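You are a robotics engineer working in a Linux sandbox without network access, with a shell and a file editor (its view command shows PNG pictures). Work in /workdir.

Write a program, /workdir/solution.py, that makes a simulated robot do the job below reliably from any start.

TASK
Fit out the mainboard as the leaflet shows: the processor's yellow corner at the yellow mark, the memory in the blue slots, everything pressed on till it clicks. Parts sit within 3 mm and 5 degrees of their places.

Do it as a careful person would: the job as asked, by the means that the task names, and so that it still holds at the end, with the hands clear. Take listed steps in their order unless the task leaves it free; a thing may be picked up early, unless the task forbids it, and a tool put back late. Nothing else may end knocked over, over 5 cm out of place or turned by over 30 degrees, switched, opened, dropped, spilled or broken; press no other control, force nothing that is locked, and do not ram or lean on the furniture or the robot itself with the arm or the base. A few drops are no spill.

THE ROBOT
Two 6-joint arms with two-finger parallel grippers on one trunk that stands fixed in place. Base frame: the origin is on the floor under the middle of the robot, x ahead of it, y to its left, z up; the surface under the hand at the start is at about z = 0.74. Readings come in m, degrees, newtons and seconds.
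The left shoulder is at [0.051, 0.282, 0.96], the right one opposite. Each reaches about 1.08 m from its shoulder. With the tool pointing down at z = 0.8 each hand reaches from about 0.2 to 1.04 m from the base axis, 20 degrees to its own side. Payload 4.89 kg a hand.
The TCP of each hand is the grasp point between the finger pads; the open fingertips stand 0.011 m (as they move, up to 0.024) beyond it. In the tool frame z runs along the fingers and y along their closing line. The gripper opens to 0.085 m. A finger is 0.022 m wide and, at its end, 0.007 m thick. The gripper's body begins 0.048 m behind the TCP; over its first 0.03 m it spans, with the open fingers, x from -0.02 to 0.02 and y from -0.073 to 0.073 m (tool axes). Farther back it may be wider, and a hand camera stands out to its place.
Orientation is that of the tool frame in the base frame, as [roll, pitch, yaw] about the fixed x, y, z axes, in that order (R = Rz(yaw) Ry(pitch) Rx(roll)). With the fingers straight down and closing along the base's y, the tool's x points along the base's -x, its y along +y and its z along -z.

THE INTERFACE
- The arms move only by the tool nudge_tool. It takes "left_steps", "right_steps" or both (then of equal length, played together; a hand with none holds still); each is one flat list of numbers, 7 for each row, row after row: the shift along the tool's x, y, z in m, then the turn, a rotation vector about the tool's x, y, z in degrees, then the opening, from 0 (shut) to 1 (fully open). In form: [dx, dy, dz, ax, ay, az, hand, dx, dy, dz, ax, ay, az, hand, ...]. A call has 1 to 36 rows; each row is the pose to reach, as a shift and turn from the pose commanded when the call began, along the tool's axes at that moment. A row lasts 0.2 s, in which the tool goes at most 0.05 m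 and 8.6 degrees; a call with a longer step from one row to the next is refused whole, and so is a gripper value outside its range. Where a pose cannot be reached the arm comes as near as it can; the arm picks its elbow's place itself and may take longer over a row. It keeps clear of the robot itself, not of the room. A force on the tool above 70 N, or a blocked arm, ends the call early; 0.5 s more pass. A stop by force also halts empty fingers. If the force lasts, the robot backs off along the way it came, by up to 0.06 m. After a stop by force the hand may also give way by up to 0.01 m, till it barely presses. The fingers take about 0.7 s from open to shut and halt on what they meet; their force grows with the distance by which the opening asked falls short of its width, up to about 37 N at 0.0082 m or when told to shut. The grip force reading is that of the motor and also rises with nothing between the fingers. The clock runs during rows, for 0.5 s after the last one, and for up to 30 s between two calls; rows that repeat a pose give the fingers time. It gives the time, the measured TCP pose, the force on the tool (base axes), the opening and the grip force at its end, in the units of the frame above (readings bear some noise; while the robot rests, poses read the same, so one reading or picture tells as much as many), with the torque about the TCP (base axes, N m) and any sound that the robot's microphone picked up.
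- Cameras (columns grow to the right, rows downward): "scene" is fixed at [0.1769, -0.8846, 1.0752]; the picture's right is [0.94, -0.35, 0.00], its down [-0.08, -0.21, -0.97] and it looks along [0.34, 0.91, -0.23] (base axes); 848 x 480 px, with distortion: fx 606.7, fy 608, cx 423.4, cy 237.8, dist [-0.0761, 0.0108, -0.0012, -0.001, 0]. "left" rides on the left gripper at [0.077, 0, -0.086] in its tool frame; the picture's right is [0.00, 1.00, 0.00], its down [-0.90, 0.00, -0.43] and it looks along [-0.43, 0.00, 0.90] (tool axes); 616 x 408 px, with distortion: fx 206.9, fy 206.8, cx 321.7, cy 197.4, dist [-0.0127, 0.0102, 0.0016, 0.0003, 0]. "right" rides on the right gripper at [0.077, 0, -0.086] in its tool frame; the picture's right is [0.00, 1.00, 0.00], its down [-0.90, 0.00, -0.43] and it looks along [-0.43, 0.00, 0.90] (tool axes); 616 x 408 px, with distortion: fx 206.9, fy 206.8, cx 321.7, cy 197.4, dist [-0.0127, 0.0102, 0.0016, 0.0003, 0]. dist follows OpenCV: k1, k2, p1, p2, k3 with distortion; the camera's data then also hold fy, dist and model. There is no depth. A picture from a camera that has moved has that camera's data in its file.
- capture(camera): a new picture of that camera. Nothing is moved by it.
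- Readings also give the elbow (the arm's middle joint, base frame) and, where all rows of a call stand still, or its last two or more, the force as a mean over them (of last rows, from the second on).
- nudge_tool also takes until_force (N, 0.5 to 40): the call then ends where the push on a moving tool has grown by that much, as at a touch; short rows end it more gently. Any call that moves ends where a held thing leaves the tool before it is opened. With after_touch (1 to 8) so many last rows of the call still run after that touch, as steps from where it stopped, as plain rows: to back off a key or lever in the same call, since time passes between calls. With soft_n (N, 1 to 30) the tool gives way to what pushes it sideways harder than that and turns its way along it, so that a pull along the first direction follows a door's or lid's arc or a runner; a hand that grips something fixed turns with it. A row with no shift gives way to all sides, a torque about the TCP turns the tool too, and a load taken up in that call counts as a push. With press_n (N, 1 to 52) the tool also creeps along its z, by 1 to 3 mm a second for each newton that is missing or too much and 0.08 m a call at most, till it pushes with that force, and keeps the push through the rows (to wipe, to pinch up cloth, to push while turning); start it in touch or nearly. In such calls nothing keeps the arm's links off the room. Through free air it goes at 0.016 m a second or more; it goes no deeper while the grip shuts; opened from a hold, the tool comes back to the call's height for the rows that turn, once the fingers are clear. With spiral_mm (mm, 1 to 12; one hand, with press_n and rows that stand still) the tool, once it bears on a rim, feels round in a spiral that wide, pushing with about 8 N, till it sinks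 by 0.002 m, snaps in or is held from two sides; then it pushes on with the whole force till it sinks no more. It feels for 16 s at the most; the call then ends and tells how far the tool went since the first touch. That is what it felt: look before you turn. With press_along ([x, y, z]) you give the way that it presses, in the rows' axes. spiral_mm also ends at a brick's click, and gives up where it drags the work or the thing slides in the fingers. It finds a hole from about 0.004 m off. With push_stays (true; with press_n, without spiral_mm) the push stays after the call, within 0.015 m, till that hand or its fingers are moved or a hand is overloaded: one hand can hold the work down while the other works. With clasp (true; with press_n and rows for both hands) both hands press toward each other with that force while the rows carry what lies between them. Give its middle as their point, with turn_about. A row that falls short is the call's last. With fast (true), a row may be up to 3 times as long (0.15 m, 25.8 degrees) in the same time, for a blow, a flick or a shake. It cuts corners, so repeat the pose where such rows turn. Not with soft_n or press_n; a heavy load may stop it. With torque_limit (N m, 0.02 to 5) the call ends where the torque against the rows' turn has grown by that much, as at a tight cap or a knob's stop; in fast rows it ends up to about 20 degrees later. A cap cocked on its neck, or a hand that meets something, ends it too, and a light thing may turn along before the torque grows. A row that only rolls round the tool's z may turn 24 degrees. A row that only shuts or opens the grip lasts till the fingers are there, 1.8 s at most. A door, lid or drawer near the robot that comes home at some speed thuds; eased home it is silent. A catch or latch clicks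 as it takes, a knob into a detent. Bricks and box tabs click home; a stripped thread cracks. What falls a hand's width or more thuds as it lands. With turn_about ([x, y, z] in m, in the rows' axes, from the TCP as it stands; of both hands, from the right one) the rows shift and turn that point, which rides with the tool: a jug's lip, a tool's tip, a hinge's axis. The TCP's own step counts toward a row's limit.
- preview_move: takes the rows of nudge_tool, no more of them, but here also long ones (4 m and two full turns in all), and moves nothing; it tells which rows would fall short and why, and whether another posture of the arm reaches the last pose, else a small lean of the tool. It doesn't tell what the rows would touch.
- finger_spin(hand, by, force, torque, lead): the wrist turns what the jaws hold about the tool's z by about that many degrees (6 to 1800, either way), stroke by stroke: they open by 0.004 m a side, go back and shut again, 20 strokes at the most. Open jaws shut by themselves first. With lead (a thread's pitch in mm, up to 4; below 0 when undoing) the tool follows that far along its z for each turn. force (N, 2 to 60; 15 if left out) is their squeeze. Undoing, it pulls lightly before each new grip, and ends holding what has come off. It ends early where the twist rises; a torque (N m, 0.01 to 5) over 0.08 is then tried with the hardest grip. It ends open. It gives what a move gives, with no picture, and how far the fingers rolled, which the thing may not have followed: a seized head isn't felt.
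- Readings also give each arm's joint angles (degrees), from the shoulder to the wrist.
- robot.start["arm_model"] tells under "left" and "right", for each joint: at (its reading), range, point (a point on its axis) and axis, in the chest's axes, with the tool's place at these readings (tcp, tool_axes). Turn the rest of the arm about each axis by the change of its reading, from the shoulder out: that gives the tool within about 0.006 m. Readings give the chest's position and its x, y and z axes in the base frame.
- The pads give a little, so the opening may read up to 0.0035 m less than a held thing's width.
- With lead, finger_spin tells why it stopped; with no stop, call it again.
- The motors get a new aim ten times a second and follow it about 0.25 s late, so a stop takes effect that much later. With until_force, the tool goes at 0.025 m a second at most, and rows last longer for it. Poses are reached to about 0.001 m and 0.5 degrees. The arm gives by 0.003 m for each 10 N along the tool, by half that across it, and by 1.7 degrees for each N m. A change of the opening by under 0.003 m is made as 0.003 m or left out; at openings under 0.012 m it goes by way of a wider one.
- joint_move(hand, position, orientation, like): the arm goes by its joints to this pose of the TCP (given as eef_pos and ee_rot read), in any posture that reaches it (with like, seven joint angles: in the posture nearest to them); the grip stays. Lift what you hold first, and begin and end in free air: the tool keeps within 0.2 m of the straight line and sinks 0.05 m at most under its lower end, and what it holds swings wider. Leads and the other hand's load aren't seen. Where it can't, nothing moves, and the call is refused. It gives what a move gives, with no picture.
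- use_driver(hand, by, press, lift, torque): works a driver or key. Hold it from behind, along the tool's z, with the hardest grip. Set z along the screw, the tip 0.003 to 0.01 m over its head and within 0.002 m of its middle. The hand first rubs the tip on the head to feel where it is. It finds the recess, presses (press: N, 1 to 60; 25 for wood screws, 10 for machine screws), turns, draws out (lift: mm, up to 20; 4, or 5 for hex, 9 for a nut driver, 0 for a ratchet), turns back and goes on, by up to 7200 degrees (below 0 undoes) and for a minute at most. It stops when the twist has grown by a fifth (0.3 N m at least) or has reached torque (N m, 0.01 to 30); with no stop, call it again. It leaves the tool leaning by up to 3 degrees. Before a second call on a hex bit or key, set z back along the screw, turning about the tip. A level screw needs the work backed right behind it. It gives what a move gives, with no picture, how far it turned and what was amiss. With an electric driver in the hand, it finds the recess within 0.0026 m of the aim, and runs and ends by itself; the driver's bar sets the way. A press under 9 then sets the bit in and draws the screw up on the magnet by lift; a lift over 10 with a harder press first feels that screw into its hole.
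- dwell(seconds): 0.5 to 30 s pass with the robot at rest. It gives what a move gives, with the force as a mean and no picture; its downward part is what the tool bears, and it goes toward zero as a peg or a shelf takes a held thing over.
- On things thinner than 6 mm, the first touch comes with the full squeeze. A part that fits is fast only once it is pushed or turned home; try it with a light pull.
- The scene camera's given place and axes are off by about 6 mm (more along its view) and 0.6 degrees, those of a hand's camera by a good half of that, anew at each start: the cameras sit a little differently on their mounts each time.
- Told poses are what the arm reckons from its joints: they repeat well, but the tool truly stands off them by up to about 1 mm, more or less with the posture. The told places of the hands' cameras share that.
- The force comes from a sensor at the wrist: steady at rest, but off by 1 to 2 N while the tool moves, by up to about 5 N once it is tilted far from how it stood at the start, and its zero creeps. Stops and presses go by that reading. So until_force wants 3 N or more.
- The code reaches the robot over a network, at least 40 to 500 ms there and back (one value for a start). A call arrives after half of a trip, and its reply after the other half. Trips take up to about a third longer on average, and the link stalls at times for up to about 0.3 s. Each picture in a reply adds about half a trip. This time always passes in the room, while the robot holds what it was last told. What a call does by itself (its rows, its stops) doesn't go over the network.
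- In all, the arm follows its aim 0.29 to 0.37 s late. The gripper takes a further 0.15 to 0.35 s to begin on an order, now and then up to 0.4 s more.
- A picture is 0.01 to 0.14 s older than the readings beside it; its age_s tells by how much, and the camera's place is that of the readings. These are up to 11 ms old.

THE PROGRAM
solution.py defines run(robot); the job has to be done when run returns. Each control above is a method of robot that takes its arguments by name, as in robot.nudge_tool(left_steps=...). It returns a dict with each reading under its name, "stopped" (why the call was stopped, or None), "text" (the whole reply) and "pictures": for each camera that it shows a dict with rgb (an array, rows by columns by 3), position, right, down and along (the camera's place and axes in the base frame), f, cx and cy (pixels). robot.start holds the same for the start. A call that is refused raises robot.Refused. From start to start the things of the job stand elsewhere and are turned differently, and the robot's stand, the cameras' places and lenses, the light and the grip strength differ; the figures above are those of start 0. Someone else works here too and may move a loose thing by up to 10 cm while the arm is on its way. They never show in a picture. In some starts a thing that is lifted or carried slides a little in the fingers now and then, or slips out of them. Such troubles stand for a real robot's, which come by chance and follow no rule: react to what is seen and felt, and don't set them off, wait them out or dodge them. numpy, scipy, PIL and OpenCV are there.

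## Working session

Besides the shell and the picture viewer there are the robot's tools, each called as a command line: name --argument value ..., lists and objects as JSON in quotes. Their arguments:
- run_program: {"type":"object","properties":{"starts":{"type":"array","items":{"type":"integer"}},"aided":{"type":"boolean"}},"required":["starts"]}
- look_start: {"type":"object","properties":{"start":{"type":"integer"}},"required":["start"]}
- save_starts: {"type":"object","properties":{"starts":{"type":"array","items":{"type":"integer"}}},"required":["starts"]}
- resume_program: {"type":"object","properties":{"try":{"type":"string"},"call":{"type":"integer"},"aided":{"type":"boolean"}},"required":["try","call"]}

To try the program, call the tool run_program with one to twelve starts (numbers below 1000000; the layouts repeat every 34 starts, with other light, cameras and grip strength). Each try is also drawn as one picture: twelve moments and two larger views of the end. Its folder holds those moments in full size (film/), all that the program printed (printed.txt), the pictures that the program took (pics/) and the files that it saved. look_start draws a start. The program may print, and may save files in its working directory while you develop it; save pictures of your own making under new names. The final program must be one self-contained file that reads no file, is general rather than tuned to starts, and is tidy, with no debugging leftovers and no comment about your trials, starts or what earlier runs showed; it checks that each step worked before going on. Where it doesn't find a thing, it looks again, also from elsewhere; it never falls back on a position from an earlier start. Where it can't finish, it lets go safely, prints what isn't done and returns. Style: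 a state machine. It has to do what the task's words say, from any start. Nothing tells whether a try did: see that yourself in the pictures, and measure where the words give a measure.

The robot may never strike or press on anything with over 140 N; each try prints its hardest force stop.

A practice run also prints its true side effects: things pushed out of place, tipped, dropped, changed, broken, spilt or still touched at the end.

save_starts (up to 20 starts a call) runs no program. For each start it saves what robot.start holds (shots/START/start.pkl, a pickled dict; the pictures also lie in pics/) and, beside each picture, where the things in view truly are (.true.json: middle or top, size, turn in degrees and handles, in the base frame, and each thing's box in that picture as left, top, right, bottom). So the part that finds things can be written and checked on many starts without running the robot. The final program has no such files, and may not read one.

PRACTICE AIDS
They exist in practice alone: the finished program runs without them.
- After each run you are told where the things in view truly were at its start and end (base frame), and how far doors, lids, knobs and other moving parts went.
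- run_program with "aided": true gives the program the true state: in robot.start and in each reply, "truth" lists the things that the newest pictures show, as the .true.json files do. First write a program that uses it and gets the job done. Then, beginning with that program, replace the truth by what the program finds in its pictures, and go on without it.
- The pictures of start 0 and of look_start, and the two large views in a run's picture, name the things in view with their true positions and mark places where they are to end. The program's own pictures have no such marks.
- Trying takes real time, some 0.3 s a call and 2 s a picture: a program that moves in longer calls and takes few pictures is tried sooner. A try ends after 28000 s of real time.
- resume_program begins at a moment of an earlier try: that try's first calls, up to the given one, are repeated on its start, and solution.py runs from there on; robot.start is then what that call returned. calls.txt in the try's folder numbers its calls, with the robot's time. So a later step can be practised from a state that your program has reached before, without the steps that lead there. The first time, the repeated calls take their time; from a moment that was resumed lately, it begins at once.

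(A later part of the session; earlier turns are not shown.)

```bash
cd /workdir; wc -l dev/src/*.py; ls dev runs
```

```text
  308 dev/src/a_geometry.py
  207 dev/src/b1_models.py
   22 dev/src/b2_marks.py
  251 dev/src/c1_vision.py
  145 dev/src/c2_search.py
  173 dev/src/d_hand.py
   64 dev/src/e_board.py
   96 dev/src/f_bench.py
  145 dev/src/g_plan.py
  427 dev/src/h_job.py
 1838 total
dev:
I.npy
Z.npy
_tmp.py
ba.pkl
ba.py
base0.py
build.py
cal6.py
core.py
crop.py
edit.py
ev.py
ev1.py
ev2.py
ev3.py
frame.py
geo.py
harness.py
hts.py
marks.npy
marks.py
mont.py
py
q.py
quick.py
r5l.pkl
r6.pkl
r7l.pkl
rk.py
sh
side.py
slips.py
src
sweep.py
t_err.py
t_model.py
t_phys.py
t_survey.py
tab.py
tr
trace.py
viz.py

runs:
002_start1
004_start0
005_start23
006_start24
007_start24
008_start10
008_start2
008_start3
008_start4
008_start7
008_start8
009_start3
010_start0
010_start1
010_start11
010_start13
010_start14
010_start17
010_start18
010_start19
010_start20
010_start27
010_start32
010_start4
011_start10
011_start24
011_start3
011_start7
012_start24
013_start10
013_start2
013_start24
013_start3
013_start7
013_start8
014_start10
014_start24
015_start24
```

```bash
cd /workdir/dev; cat src/a_geometry.py src/b1_models.py
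```

```text
"""Fits out a mainboard with two arms, part by part in the leaflet's order.

Every part is found by fitting a solid model of it to the hand cameras' pictures.  One hand
picks it up, both cameras measure how it sits in the fingers, and the hand sets it on its
seat and presses it home.  Lengths are in mm, angles in degrees, poses are 4 x 4 matrices.
"""
from collections import namedtuple
from copy import copy
from dataclasses import dataclass
from enum import Enum, auto
from functools import cached_property, lru_cache
from itertools import product
from operator import attrgetter

import cv2
import numpy as np
from numpy.linalg import inv, norm
from scipy.optimize import least_squares
from scipy.spatial import cKDTree
from scipy.spatial.transform import Rotation

X, Y, Z = range(3)


# ------------------------------------------------------------------------------------ poses

def shift(x=0.0, y=0.0, z=0.0):
    pose = np.eye(4)
    pose[:3, 3] = x, y, z
    return pose


def turn(axes, degrees):
    pose = np.eye(4)
    pose[:3, :3] = Rotation.from_euler(axes, degrees, degrees=True).as_matrix()
    return pose


def carry(pose, points):
    """Maps points from a pose's own frame into its parent's; takes stacks of poses too."""
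    return points @ np.swapaxes(pose[..., :3, :3], -1, -2) + pose[..., None, :3, 3]


def spot(pose, point=(0, 0, 0)):
    return pose[..., :3, :3] @ np.asarray(point, float) + pose[..., :3, 3]


def stepped(pose, step, pivot=(0, 0, 0)):
    """Shifts a pose by step[:3] and turns it by step[3:] (radians) about a point of its own."""
    step = np.asarray(step, float)
    spin = Rotation.from_rotvec(step[..., 3:].reshape(-1, 3)).as_matrix()
    moved = np.broadcast_to(pose, step.shape[:-1] + (4, 4)).copy()
    moved[..., :3, :3] = spin.reshape(step.shape[:-1] + (3, 3)) @ pose[..., :3, :3]
    moved[..., :3, 3] += step[..., :3] + spot(pose, pivot) - spot(moved, pivot)
    return moved


def step_between(start, end, pivot=(0, 0, 0)):
    spin = Rotation.from_matrix(end[:3, :3] @ start[:3, :3].T).as_rotvec()
    return np.r_[spot(end, pivot) - spot(start, pivot), spin]


def apart(start, end, pivot=(0, 0, 0)):
    """Distance and angle between two poses."""
    step = step_between(start, end, pivot)
    return norm(step[:3]), np.degrees(norm(step[3:]))


def unit(vectors):
    return vectors / (norm(vectors, axis=-1, keepdims=True) + 1e-12)


def tilt_of(pose):
    return np.degrees(np.arccos(np.clip(pose[..., Z, Z], -1, 1)))


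def yaw_of(pose):
    return np.degrees(np.arctan2(pose[..., Y, X] - pose[..., X, Y],
                                 pose[..., X, X] + pose[..., Y, Y]))


def levelled(pose):
    return shift(*spot(pose)) @ turn('z', yaw_of(pose))


# ---------------------------------------------------------------------------------- colours

TABLE_GREY = 150.0
ANY = (0, 360)
# Ranges of hue, saturation and brightness (the table has 1) in a white-balanced picture.
TONES = {
    'green': ((105, 170), (0.24, 1), (0.12, 1.3)),
    'blue': ((200, 238), (0.36, 1), (0.15, 1.7)),
    'red': ((-20, 15), (0.33, 1), (0.20, 1.7)),
    'gold': ((30, 60), (0.45, 1), (0.15, 1.7)),
    'purple': ((245, 290), (0.30, 1), (0.35, 1.7)),
    'black': (ANY, (0, 0.28), (0, 0.54)),
    'dark': (ANY, (0, 0.55), (0, 0.65)),
    'grey': (ANY, (0, 0.22), (0.22, 0.85)),
    'white': (ANY, (0, 0.20), (0.80, 2)),
    'light': (ANY, (0, 0.28), (0.62, 2)),
    'metal': (ANY, (0, 0.28), (0.30, 2)),
    'plain': (ANY, (0, 0.30), (0, 2)),
    'other': (ANY, (0, 1), (0, 2)),
}
TONE = {name: index for index, name in enumerate(TONES)}


@lru_cache(None)
def tone_table():
    """How well each of 64 x 64 x 64 colours fits each tone, from 0 to 1."""
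    levels = (np.arange(64, dtype=np.float32) * 4 + 2) / np.float32(TABLE_GREY)
    colours = np.stack(np.meshgrid(levels, levels, levels, indexing='ij'), -1)
    hue, saturation, value = cv2.cvtColor(colours.reshape(1, -1, 3), cv2.COLOR_RGB2HSV)[0].T
    saturation = saturation * value / np.maximum(value, 0.3)

    def within(x, limits, softness):
        return np.clip(1 - np.maximum(limits[0] - x, x - limits[1]) / softness, 0, 1)

    rows = []
    for hues, saturations, values in TONES.values():
        middle = np.mean(hues)
        rows.append(within((hue - middle + 180) % 360 + middle - 180, hues, 15)
                    * within(saturation, saturations, 0.18) * within(value, values, 0.15))
    return np.array(rows, np.float32)


def likeness(colours, tones):
    cell = np.clip(colours, 0, 255).astype(np.int32) >> 2
    return tone_table()[tones, cell[..., 0] << 12 | cell[..., 1] << 6 | cell[..., 2]]


# ----------------------------------------------------------------------------------- solids

Prism = namedtuple('Prism', 'corners tone')
Outline = namedtuple('Outline', 'points across inner outer')


def prism(section, extent, tone='other', axis=Z):
    """A convex section, given in the two axes that follow `axis`, drawn out along it."""
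    corners = [(u, v, level) for level in extent for u, v in section]
    return Prism(np.roll(np.array(corners, float), axis + 1, axis=1), TONE[tone])


def box(x, y, z, tone='other'):
    """Each extent is a pair of limits, or half a width about zero."""
    (x0, x1), (y0, y1), z = ((-e, e) if np.isscalar(e) else e for e in (x, y, z))
    return prism([(x0, y0), (x1, y0), (x1, y1), (x0, y1)], z, tone)


def about(middle, half):
    return middle - half, middle + half


def drum(radius, z, tone='other', x=0.0, y=0.0, sides=20):
    angles = np.linspace(0, 2 * np.pi, sides, endpoint=False)
    return prism(np.c_[x + radius * np.cos(angles), y + radius * np.sin(angles)], z, tone)


class Shape:
    """A union of convex prisms that can be tested against rays and against other shapes."""

    def __init__(self, *prisms):
        self.prisms = prisms
        self.corners = np.vstack([p.corners for p in prisms])
        self.middle = (self.corners.min(0) + self.corners.max(0)) / 2
        self.radius = norm(self.corners - self.middle, axis=1).max()
        planes = [self._planes(p.corners) for p in prisms]
        self.normals = np.vstack([normals for normals, _ in planes])
        self.offsets = np.concatenate([offsets for _, offsets in planes])
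        self.first_plane = np.cumsum([0] + [len(offsets) for _, offsets in planes[:-1]])
        self.first_corner = np.cumsum([0] + [len(p.corners) for p in prisms[:-1]])
        self.tones = np.array([p.tone for p in prisms])

    @staticmethod
    def _planes(corners):
        """Outward normals and offsets of a prism's sides, then of its two ends."""
        low, high = np.split(corners, 2)
        along = high[0] - low[0]
        normals = unit(np.vstack([np.cross(np.roll(low, -1, 0) - low, along), -along, along]))
        anchors = np.vstack([low, low[0], high[0]])
        normals *= np.sign(np.sum(normals * (anchors - corners.mean(0)), 1))[:, None]
        return normals, np.sum(normals * anchors, 1)

    def cast(self, eye, targets):
        """Distance to the first hit (inf for none) and its tone, for rays through targets."""
        slope = (unit(targets - eye) @ self.normals.T + 1e-9).astype(np.float32)
        crossing = (self.offsets - self.normals @ eye).astype(np.float32) / slope
        enter = np.maximum.reduceat(np.where(slope < 0, crossing, -np.inf), self.first_plane, 1)
        leave = np.minimum.reduceat(np.where(slope > 0, crossing, np.inf), self.first_plane, 1)
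        enter[(enter > leave) | (enter < 0)] = np.inf
        distance = enter.min(1)
        return distance, np.where(distance < np.inf, self.tones[enter.argmin(1)], TONE['other'])

    def heights_over(self, other, pose):
        """How far each prism of another shape, posed in this one's frame, stays off each of ours."""
        height = carry(pose, other.corners) @ self.normals.T - self.offsets
        lowest = np.minimum.reduceat(height, other.first_corner, 0)
        return np.maximum.reduceat(lowest, self.first_plane, 1)

    @cached_property
    def wrapping(self):
        """A box that holds the shape loosely."""
        return Shape(box(*zip(self.corners.min(0) - 3.5, self.corners.max(0) + 3.5)))

    @cached_property
    def edges(self):
        """Evenly spread points on all edges: point, tangent and the two adjoining normals."""
        spacing, rows = max(0.9, self.radius / 25), []
        for part, first in zip(self.prisms, self.first_plane):
            n = len(part.corners) // 2
            for i in range(n):
                j = (i + 1) % n
                for a, b, face in ((i, j, n), (n + i, n + j, n + 1), (j, n + j, j)):
                    start, run = part.corners[a], part.corners[b] - part.corners[a]
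                    count = int(norm(run) / spacing + 0.6)
                    rows += [(start + run * (k + 0.5) / count, run, self.normals[first + i],
                              self.normals[first + face]) for k in range(count)]
        return np.array(rows).transpose(1, 0, 2)

    def outline(self, eye, gap):
        """The edge points at which an eye sees the shape end or change its tone."""
        points, tangents, first, second = self.edges
        sight = points - eye
        rim = np.sum(sight * first, 1) * np.sum(sight * second, 1) < 0
        points, sight = points[rim], sight[rim]
        across = unit(np.cross(sight, tangents[rim]))
        across *= np.sign(np.sum(across * (first + second)[rim], 1))[:, None]
        probes = np.vstack([points + way * across for way in (0.02, -gap, gap)])
        distance, tones = (values.reshape(3, -1) for values in self.cast(eye, probes))
        keep = (distance[0] > norm(sight, axis=1) - 0.5) & (tones[1] != tones[2])
        keep &= tones[1] != TONE['other']
        return Outline(points[keep], across[keep], tones[1, keep], tones[2, keep])

    def surface(self, eye, count=24):
        """Points spread over what an eye sees of the shape, and their tones."""
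        axes = np.linalg.svd((self.middle - eye)[None])[2][1:]
        flat = (self.corners - self.middle) @ axes.T
        axes = np.linalg.svd(flat, full_matrices=False)[2] @ axes
        extent = np.abs((self.corners - self.middle) @ axes.T).max(0)
        spread = np.arange(count ** 2)[:, None] * [0.7548777, 0.5698403] % 1 * 2 - 1
        targets = self.middle + (spread * extent) @ axes
        distance, tones = self.cast(eye, targets)
        hit = distance < np.inf
        return eye + unit(targets - eye)[hit] * distance[hit, None], tones[hit]

    @cached_property
    def aspects(self):
        """Directions all around, and for each a fixed number of outline and surface points."""
        height = np.linspace(-0.99, 0.99, 80)
        angle, ring = np.arange(80) * 2.39996, np.sqrt(1 - height ** 2)
        directions = np.c_[ring * np.cos(angle), ring * np.sin(angle), height]

        def thinned(values):
            return values[np.linspace(0, len(values) - 1, 48).astype(int)]

        rows = []
        for eye in self.middle + directions * (200 + 2 * self.radius):
            rows.append([thinned(v) for v in (*self.outline(eye, 0.8), *self.surface(eye, 16))])
        return directions, [np.array(column) for column in zip(*rows)]


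@dataclass(eq=False)
class Body:
    """A shape at a pose."""

    shape: Shape
    pose: np.ndarray

    @cached_property
    def bounds(self):
        corners = carry(self.pose, self.shape.corners)
        return corners.min(0), corners.max(0)

    @cached_property
    def back(self):
        return inv(self.pose)

    def top_under(self, point):
        """The height at which a plumb line from a point meets the body."""
        ends = carry(self.back, np.array([point, point - np.array([0, 0, 1.0])]))
        return point[Z] - self.shape.cast(ends[0], ends[1:])[0][0]


def clearance(body, others, enough):
    """A lower bound on the gap between a body and some others; below zero where they overlap."""
    low, high = body.bounds
    for other in others:
        if np.maximum(other.bounds[0] - high, low - other.bounds[1]).max() < enough:
            gaps = np.maximum(other.shape.heights_over(body.shape, other.back @ body.pose),
                              body.shape.heights_over(other.shape, body.back @ other.pose).T)
            enough = min(enough, gaps.min())
    return enough


def hidden(eye, points, blockers):
    """Which of the points some body hides from the eye."""
    result = np.zeros(len(points), bool)
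    if len(points):
        ranges = norm(points - eye, axis=1)
        low, high = np.minimum(points.min(0), eye), np.maximum(points.max(0), eye)
        for body in blockers:
            if np.maximum(body.bounds[0] - high, low - body.bounds[1]).max() < 0:
                distance, _ = body.shape.cast(spot(body.back, eye), carry(body.back, points))
                result |= distance < ranges - 3
    return result


# ----------------------------------------------------------------------------------- models

CORNERS = list(product((1, -1), (1, -1)))
BOARD_HEIGHT = 19.6
SOCKET_X = 35

# The board's frame lies in the middle of its top face, with the ports toward +y.
BOARD = Shape(
    box(122, 122, (-1.6, 0), 'green'), box(137, 137, (-BOARD_HEIGHT, -9.6), 'metal'),
    box(about(SOCKET_X, 21.5), 21.5, (0, 2.9), 'black'),
    box(about(SOCKET_X, 16.5), 16.5, (0, 3), 'gold'),
    *[box(about(112 * i, 7), about(125 * j, 8), (-9.6, 3), 'red') for i, j in CORNERS],
    *[box(about(SOCKET_X + 39.5 * i, 7.5), about(39.5 * j, 7.5), (0, 13), 'black')
      for i, j in CORNERS],
    *[box(about(42, 68), about(y, 4), (0, 7), 'blue') for y in (-91, -72, 72, 91)],
    *[box(about(42, 68), about(y, 4), (0, 7), 'black') for y in (-81.5, -62.5, 62.5, 81.5)],
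    *[box(about(42 + 70 * i, 2), about(77 * j, 18), (0, 13), 'white') for i, j in CORNERS],
    box(about(-50, 4.5), about(32, 46.5), (0, 11), 'black'),
    box(about(-92, 4.5), about(66, 14.5), (0, 11), 'white'),
    box(about(-104, 5.5), about(18, 10.5), (0, 7), 'red'),
    box(about(-78, 20.7), about(-84, 20.7), (0, 6), 'plain'),
    box(about(104, 9.7), 52, (0, 6), 'plain'), box((86, 93), 40, (0, 8), 'black'),
    box((18, 70), (-118, -108), (0, 13), 'plain'),
    box((-7, 15), (102, 122), (0, 31.6), 'plain'), box((22, 74), (102, 122), (0, 27.6), 'plain'),
    box((81, 111), (102, 122), (0, 15.6), 'plain'),
    drum(12.5, (0, 3.5), 'black', -100, -22, sides=8),
    *[drum(3.5, (0, 8), 'metal', x, y, sides=4) for x, y in [
        (-110, 47), (-69, -48), (-37, -30), (-37, -41), (-64, 89), (-64, 99), (-92, -113),
        (-51, -112), (-40, -112)]])


def leaflet_patch(corners, depths, tone):
    flat = prism(corners, depths, tone, axis=X)
    return flat._replace(corners=carry(shift(z=5) @ turn('y', 29), flat.corners))


LEAFLET = Shape(leaflet_patch([(-219, 0), (219, 0), (226, 312), (-226, 312)], (-5, 9), 'light'),
                box((2, 180), 216, (0, 3), 'light'))
# The leaflet's lowest row of pictures, by which it is recognised.
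LEAFLET_FOOT = Shape(
    leaflet_patch([(-216, 0), (110, 0), (110, 96), (-216, 96)], (0, 6), 'light'),
    leaflet_patch([(74, 31), (45, 86), (-26, 66), (1, 10)], (-0.2, 0), 'dark'),
    leaflet_patch([(-93, 9), (-93, 79), (-166, 79), (-166, 9)], (-0.2, 0), 'dark'))

# A grip pinches its frame's origin along the frame's y, with the fingertips `depth` beyond it.
Grip = namedtuple('Grip', 'frame width depth')
CROSSWISE = turn('z', 90)
FLATWISE = turn('x', 90)


@dataclass(eq=False)
class Kind:
    """A sort of part; its frame lies at its foot and, once it is seated, parallel to the board's."""

    name: str
    shape: Shape
    seats: list              # where the parts of this kind go, in the board's frame
    grips: list              # the best first
    quality: float           # the least quality of a fit by which it counts as seen
    rim: float               # height over the seat at which it meets the seat's rim
    catch: float             # height at which it rests, or is let go, once it has entered
    symmetry: int = 1        # how many turns about z leave it the same
    lookalikes: int = 1      # how many turns leave it the same but for marks and fins
    reversible: bool = False  # whether it has the same outline upside down
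    finned: bool = False     # whether fins run along its x
    wired: bool = False      # whether a plug and its leads sit on one half of its -x side
    stands: bool = True      # whether it stands upright on the bare table
    clicks: bool = True
    sunken: bool = False     # whether its seat leaves no room for the fingers
    slack: float = 8.0       # how much wider the fingers open to let it go
    push_at: tuple = ((0, 0),)

    @cached_property
    def turns(self):
        return np.array([turn('z', 360 * k / self.symmetry) for k in range(self.symmetry)])


PROCESSOR = Kind(
    'processor',
    Shape(box(18.75, 18.75, (0, 1.2), 'green'), box(16, 16, (1.2, 4.4), 'metal'),
          prism([(-15.6, 15.6), (-15.6, 6), (-6, 15.6)], (4.4, 4.45), 'gold')),
    seats=[(SOCKET_X, 0, 3)],
    grips=[Grip(shift(z=0.6) @ way, 37.5, 5) for way in (shift(), CROSSWISE)]
    + [Grip(shift(z=2.8) @ way, 32, 1.2) for way in (shift(), CROSSWISE)],
    quality=0.33, rim=6, catch=7, lookalikes=4, clicks=False, sunken=True)

PROCESSOR_SINK = Kind(
    'processor heat sink',
    Shape(drum(16, (0, 3), 'red', sides=8), box(44, 44, (3, 6), 'grey'),
          box(29, 29, (6, 31.8), 'metal'), box(29, 29, (31.8, 32), 'plain'),
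          *[drum(2.4, (2.9, 6.1), 'dark', 37.5 * i, 37.5 * j, sides=8) for i, j in CORNERS],
          *[box(about(25 * i, 3.2), about(25 * j, 3.2), (32, 33), 'black') for i, j in CORNERS]),
    seats=[(SOCKET_X, 0, 7.4)],
    grips=[Grip(shift(z=22) @ way, 58, 10) for way in (shift(), CROSSWISE)],
    quality=0.36, rim=6, catch=0, symmetry=2, lookalikes=4, finned=True, clicks=False, slack=14)

PIN = Kind(
    'push pin',
    Shape(drum(2.2, (0.5, 12.5), 'light', sides=10), drum(4.2, (12.5, 25), 'black', sides=14),
          drum(6, (25, 36), 'black')),
    seats=[(SOCKET_X + 37.5 * i, 37.5 * j, 0.9) for i, j in CORNERS],
    grips=[Grip(shift(z=30.5), 12, 7.5), Grip(shift(z=16), 8.4, 3.5)],
    quality=0.36, rim=13, catch=9, symmetry=24, stands=False)

FAN = Kind(
    'cooler fan',
    Shape(prism([(30, 27.5), (27.5, 30), (-27.5, 30), (-30, 27.5), (-30, -27.5), (-27.5, -30),
                 (27.5, -30), (30, -27.5)], (0, 15), 'dark'),
          drum(10.3, (15, 15.05), 'purple'),
          *[drum(2.2, (-0.05, 15.05), 'black', 25 * i, 25 * j, sides=10) for i, j in CORNERS]),
    seats=[(SOCKET_X, 0, 39.4)],
    grips=[Grip(shift(z=7.5) @ way, 60, 5.5) for way in (shift(), CROSSWISE)],
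    quality=0.36, rim=5, catch=3, lookalikes=4, reversible=True, wired=True, slack=14)

SQUARE_SINK = Kind(
    'square heat sink', Shape(box(17.5, 17.9, (0, 18), 'gold')),
    seats=[(-78, -84, 2.5)],
    grips=[Grip(shift(z=12), 36, 6), Grip(shift(z=12) @ CROSSWISE, 35, 6)],
    quality=0.26, rim=4, catch=1.5, symmetry=2, lookalikes=4, reversible=True, finned=True)

NARROW_SINK = Kind(
    'narrow heat sink', Shape(box(7, 22, (0, 24), 'blue')),
    seats=[(104, -27, 2.5), (104, 27, 2.5)],
    grips=[Grip(shift(z=17) @ CROSSWISE, 14, 6), Grip(shift(z=14), 44, 5)],
    quality=0.26, rim=4, catch=1.5, symmetry=2, reversible=True, finned=True, slack=6)

MEMORY = Kind(
    'memory stick',
    Shape(box(66.7, 0.65, (3.5, 31.25), 'green'), box(66.7, 0.65, (0, 3.5), 'gold'),
          *[box(about(side * (13.7 + 14.2 * k), 5.6), 1.8, (9.5, 22.5), 'black')
            for side in (-1, 1) for k in range(4)],
          box((-56, -15), (-1.9, -1.8), (10.5, 21.5), 'light')),
    seats=[(42, y, 2.5) for y in (-72, -91, 72, 91)],
    grips=[Grip(shift(z=27.5), 3.4, 3.4)]
    + [Grip(shift(x, 0, 15.6) @ FLATWISE, 31.25, 3) for x in (-30, 30)],
    quality=0.26, rim=11, catch=5, lookalikes=2, stands=False, slack=3,
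    push_at=((0, 0), (-45, 0), (45, 0)))

MODULE = Kind(
    'security module',
    Shape(box(0.8, 9, (9, 28), 'green'), box(3, 7.75, (0, 9), 'black'),
          box((-2.3, -0.8), 5, (13, 22), 'black'), box((0.8, 2.3), 5, (13, 22), 'black')),
    seats=[(-104, 18, 2.3)],
    grips=[Grip(shift(z=22), 18, 8), Grip(shift(z=25) @ CROSSWISE, 1.6, 2.5),
           Grip(shift(z=4.5), 15.5, 2.5)],
    quality=0.28, rim=5, catch=2, stands=False, slack=6)

COIN = Kind(
    'coin cell', Shape(drum(10, (0, 3.2), 'metal')),
    seats=[(-100, -22, 3.5)], grips=[Grip(shift(z=1.6), 20, 5.5)],
    quality=0.52, rim=5, catch=6, symmetry=24, reversible=True, sunken=True, slack=6)


def bracket(y):
    return [box((-14, 1.5), (y, y + 1), (8, 80), 'metal'), box((-14, 1.5), (y, y + 11), (79, 80), 'metal')]


NETWORK_CARD = Kind(
    'network card',
    Shape(box(0.8, (-27.7, 49.3), (8, 55.5), 'blue'), box(0.8, 10, (0, 8), 'gold'),
          box((-6.8, -0.8), (-7.7, 11.8), (8, 28.5), 'black'),
          box((-14, -0.8), (30.3, 49.3), (8, 24.5), 'metal'), *bracket(49.3)),
    seats=[(-92, 66, 3.2)],
    grips=[Grip(shift(0, 6, 46) @ CROSSWISE, 1.6, 9),
           Grip(shift(0, 28, 31.5) @ CROSSWISE @ FLATWISE, 47, 4),
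           Grip(shift(0, -22, 31.5) @ CROSSWISE @ FLATWISE, 47, 4)],
    quality=0.24, rim=8.5, catch=3, stands=False, slack=11)

VIDEO_CARD = Kind(
    'video card',
    Shape(box(0.8, (-61.3, 84), (8, 63), 'red'), box(0.8, 42, (0, 8), 'gold'),
          box((-12.5, -0.8), (-44, 40), (8.5, 57.5), 'black'),
          box((-10, -0.8), (73, 84), (20.5, 55), 'metal'), *bracket(84)),
    seats=[(-50, 32, 3.2)],
    grips=[Grip(shift(-5.8, 2, 50) @ CROSSWISE, 13.2, 11)]
    + [Grip(shift(0, y, 31.5) @ CROSSWISE @ FLATWISE, 63, 4) for y in (-28, 34)],
    quality=0.24, rim=8.5, catch=3, stands=False, slack=10, push_at=((0, 0), (0, -35), (0, 35)))

# The leaflet's order.
KINDS = [PROCESSOR, PROCESSOR_SINK, PIN, FAN, SQUARE_SINK, NARROW_SINK, MEMORY, MODULE, COIN,
         NETWORK_CARD, VIDEO_CARD]


@dataclass(eq=False)
class Rack:
    """A holder on the table, and the places in it at which it offers parts."""

    shape: Shape
    stock: list

    @cached_property
    def stocked(self):
        parts = [part._replace(corners=part.corners + place)
                 for kind, place in self.stock for part in kind.shape.prisms]
        return Shape(*self.shape.prisms, *parts)


RACKS = [
    Rack(Shape(box(25, 55, (0, 3), 'dark'), box(12, about(24, 12), (3, 14), 'dark'),
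               drum(6, (3, 14), 'dark', 0, -36, sides=10)),
         [(PROCESSOR, (0, 24, 14)), (COIN, (0, -36, 14))]),
    Rack(Shape(box(78, 18, (0, 16.5), 'white')), [(PIN, (x, 0, 4)) for x in (60, 20, -20, -60)]),
    Rack(Shape(box(78, 70, (0, 12), 'white')), [(MEMORY, (0, y, 4)) for y in (-56, -20, 16, 52)]),
    Rack(Shape(box(55, 85, (0, 12), 'white')),
         [(MODULE, (-30, -69, 3)), (NETWORK_CARD, (-25, 4, 4)), (VIDEO_CARD, (33, -8, 4))]),
]
```

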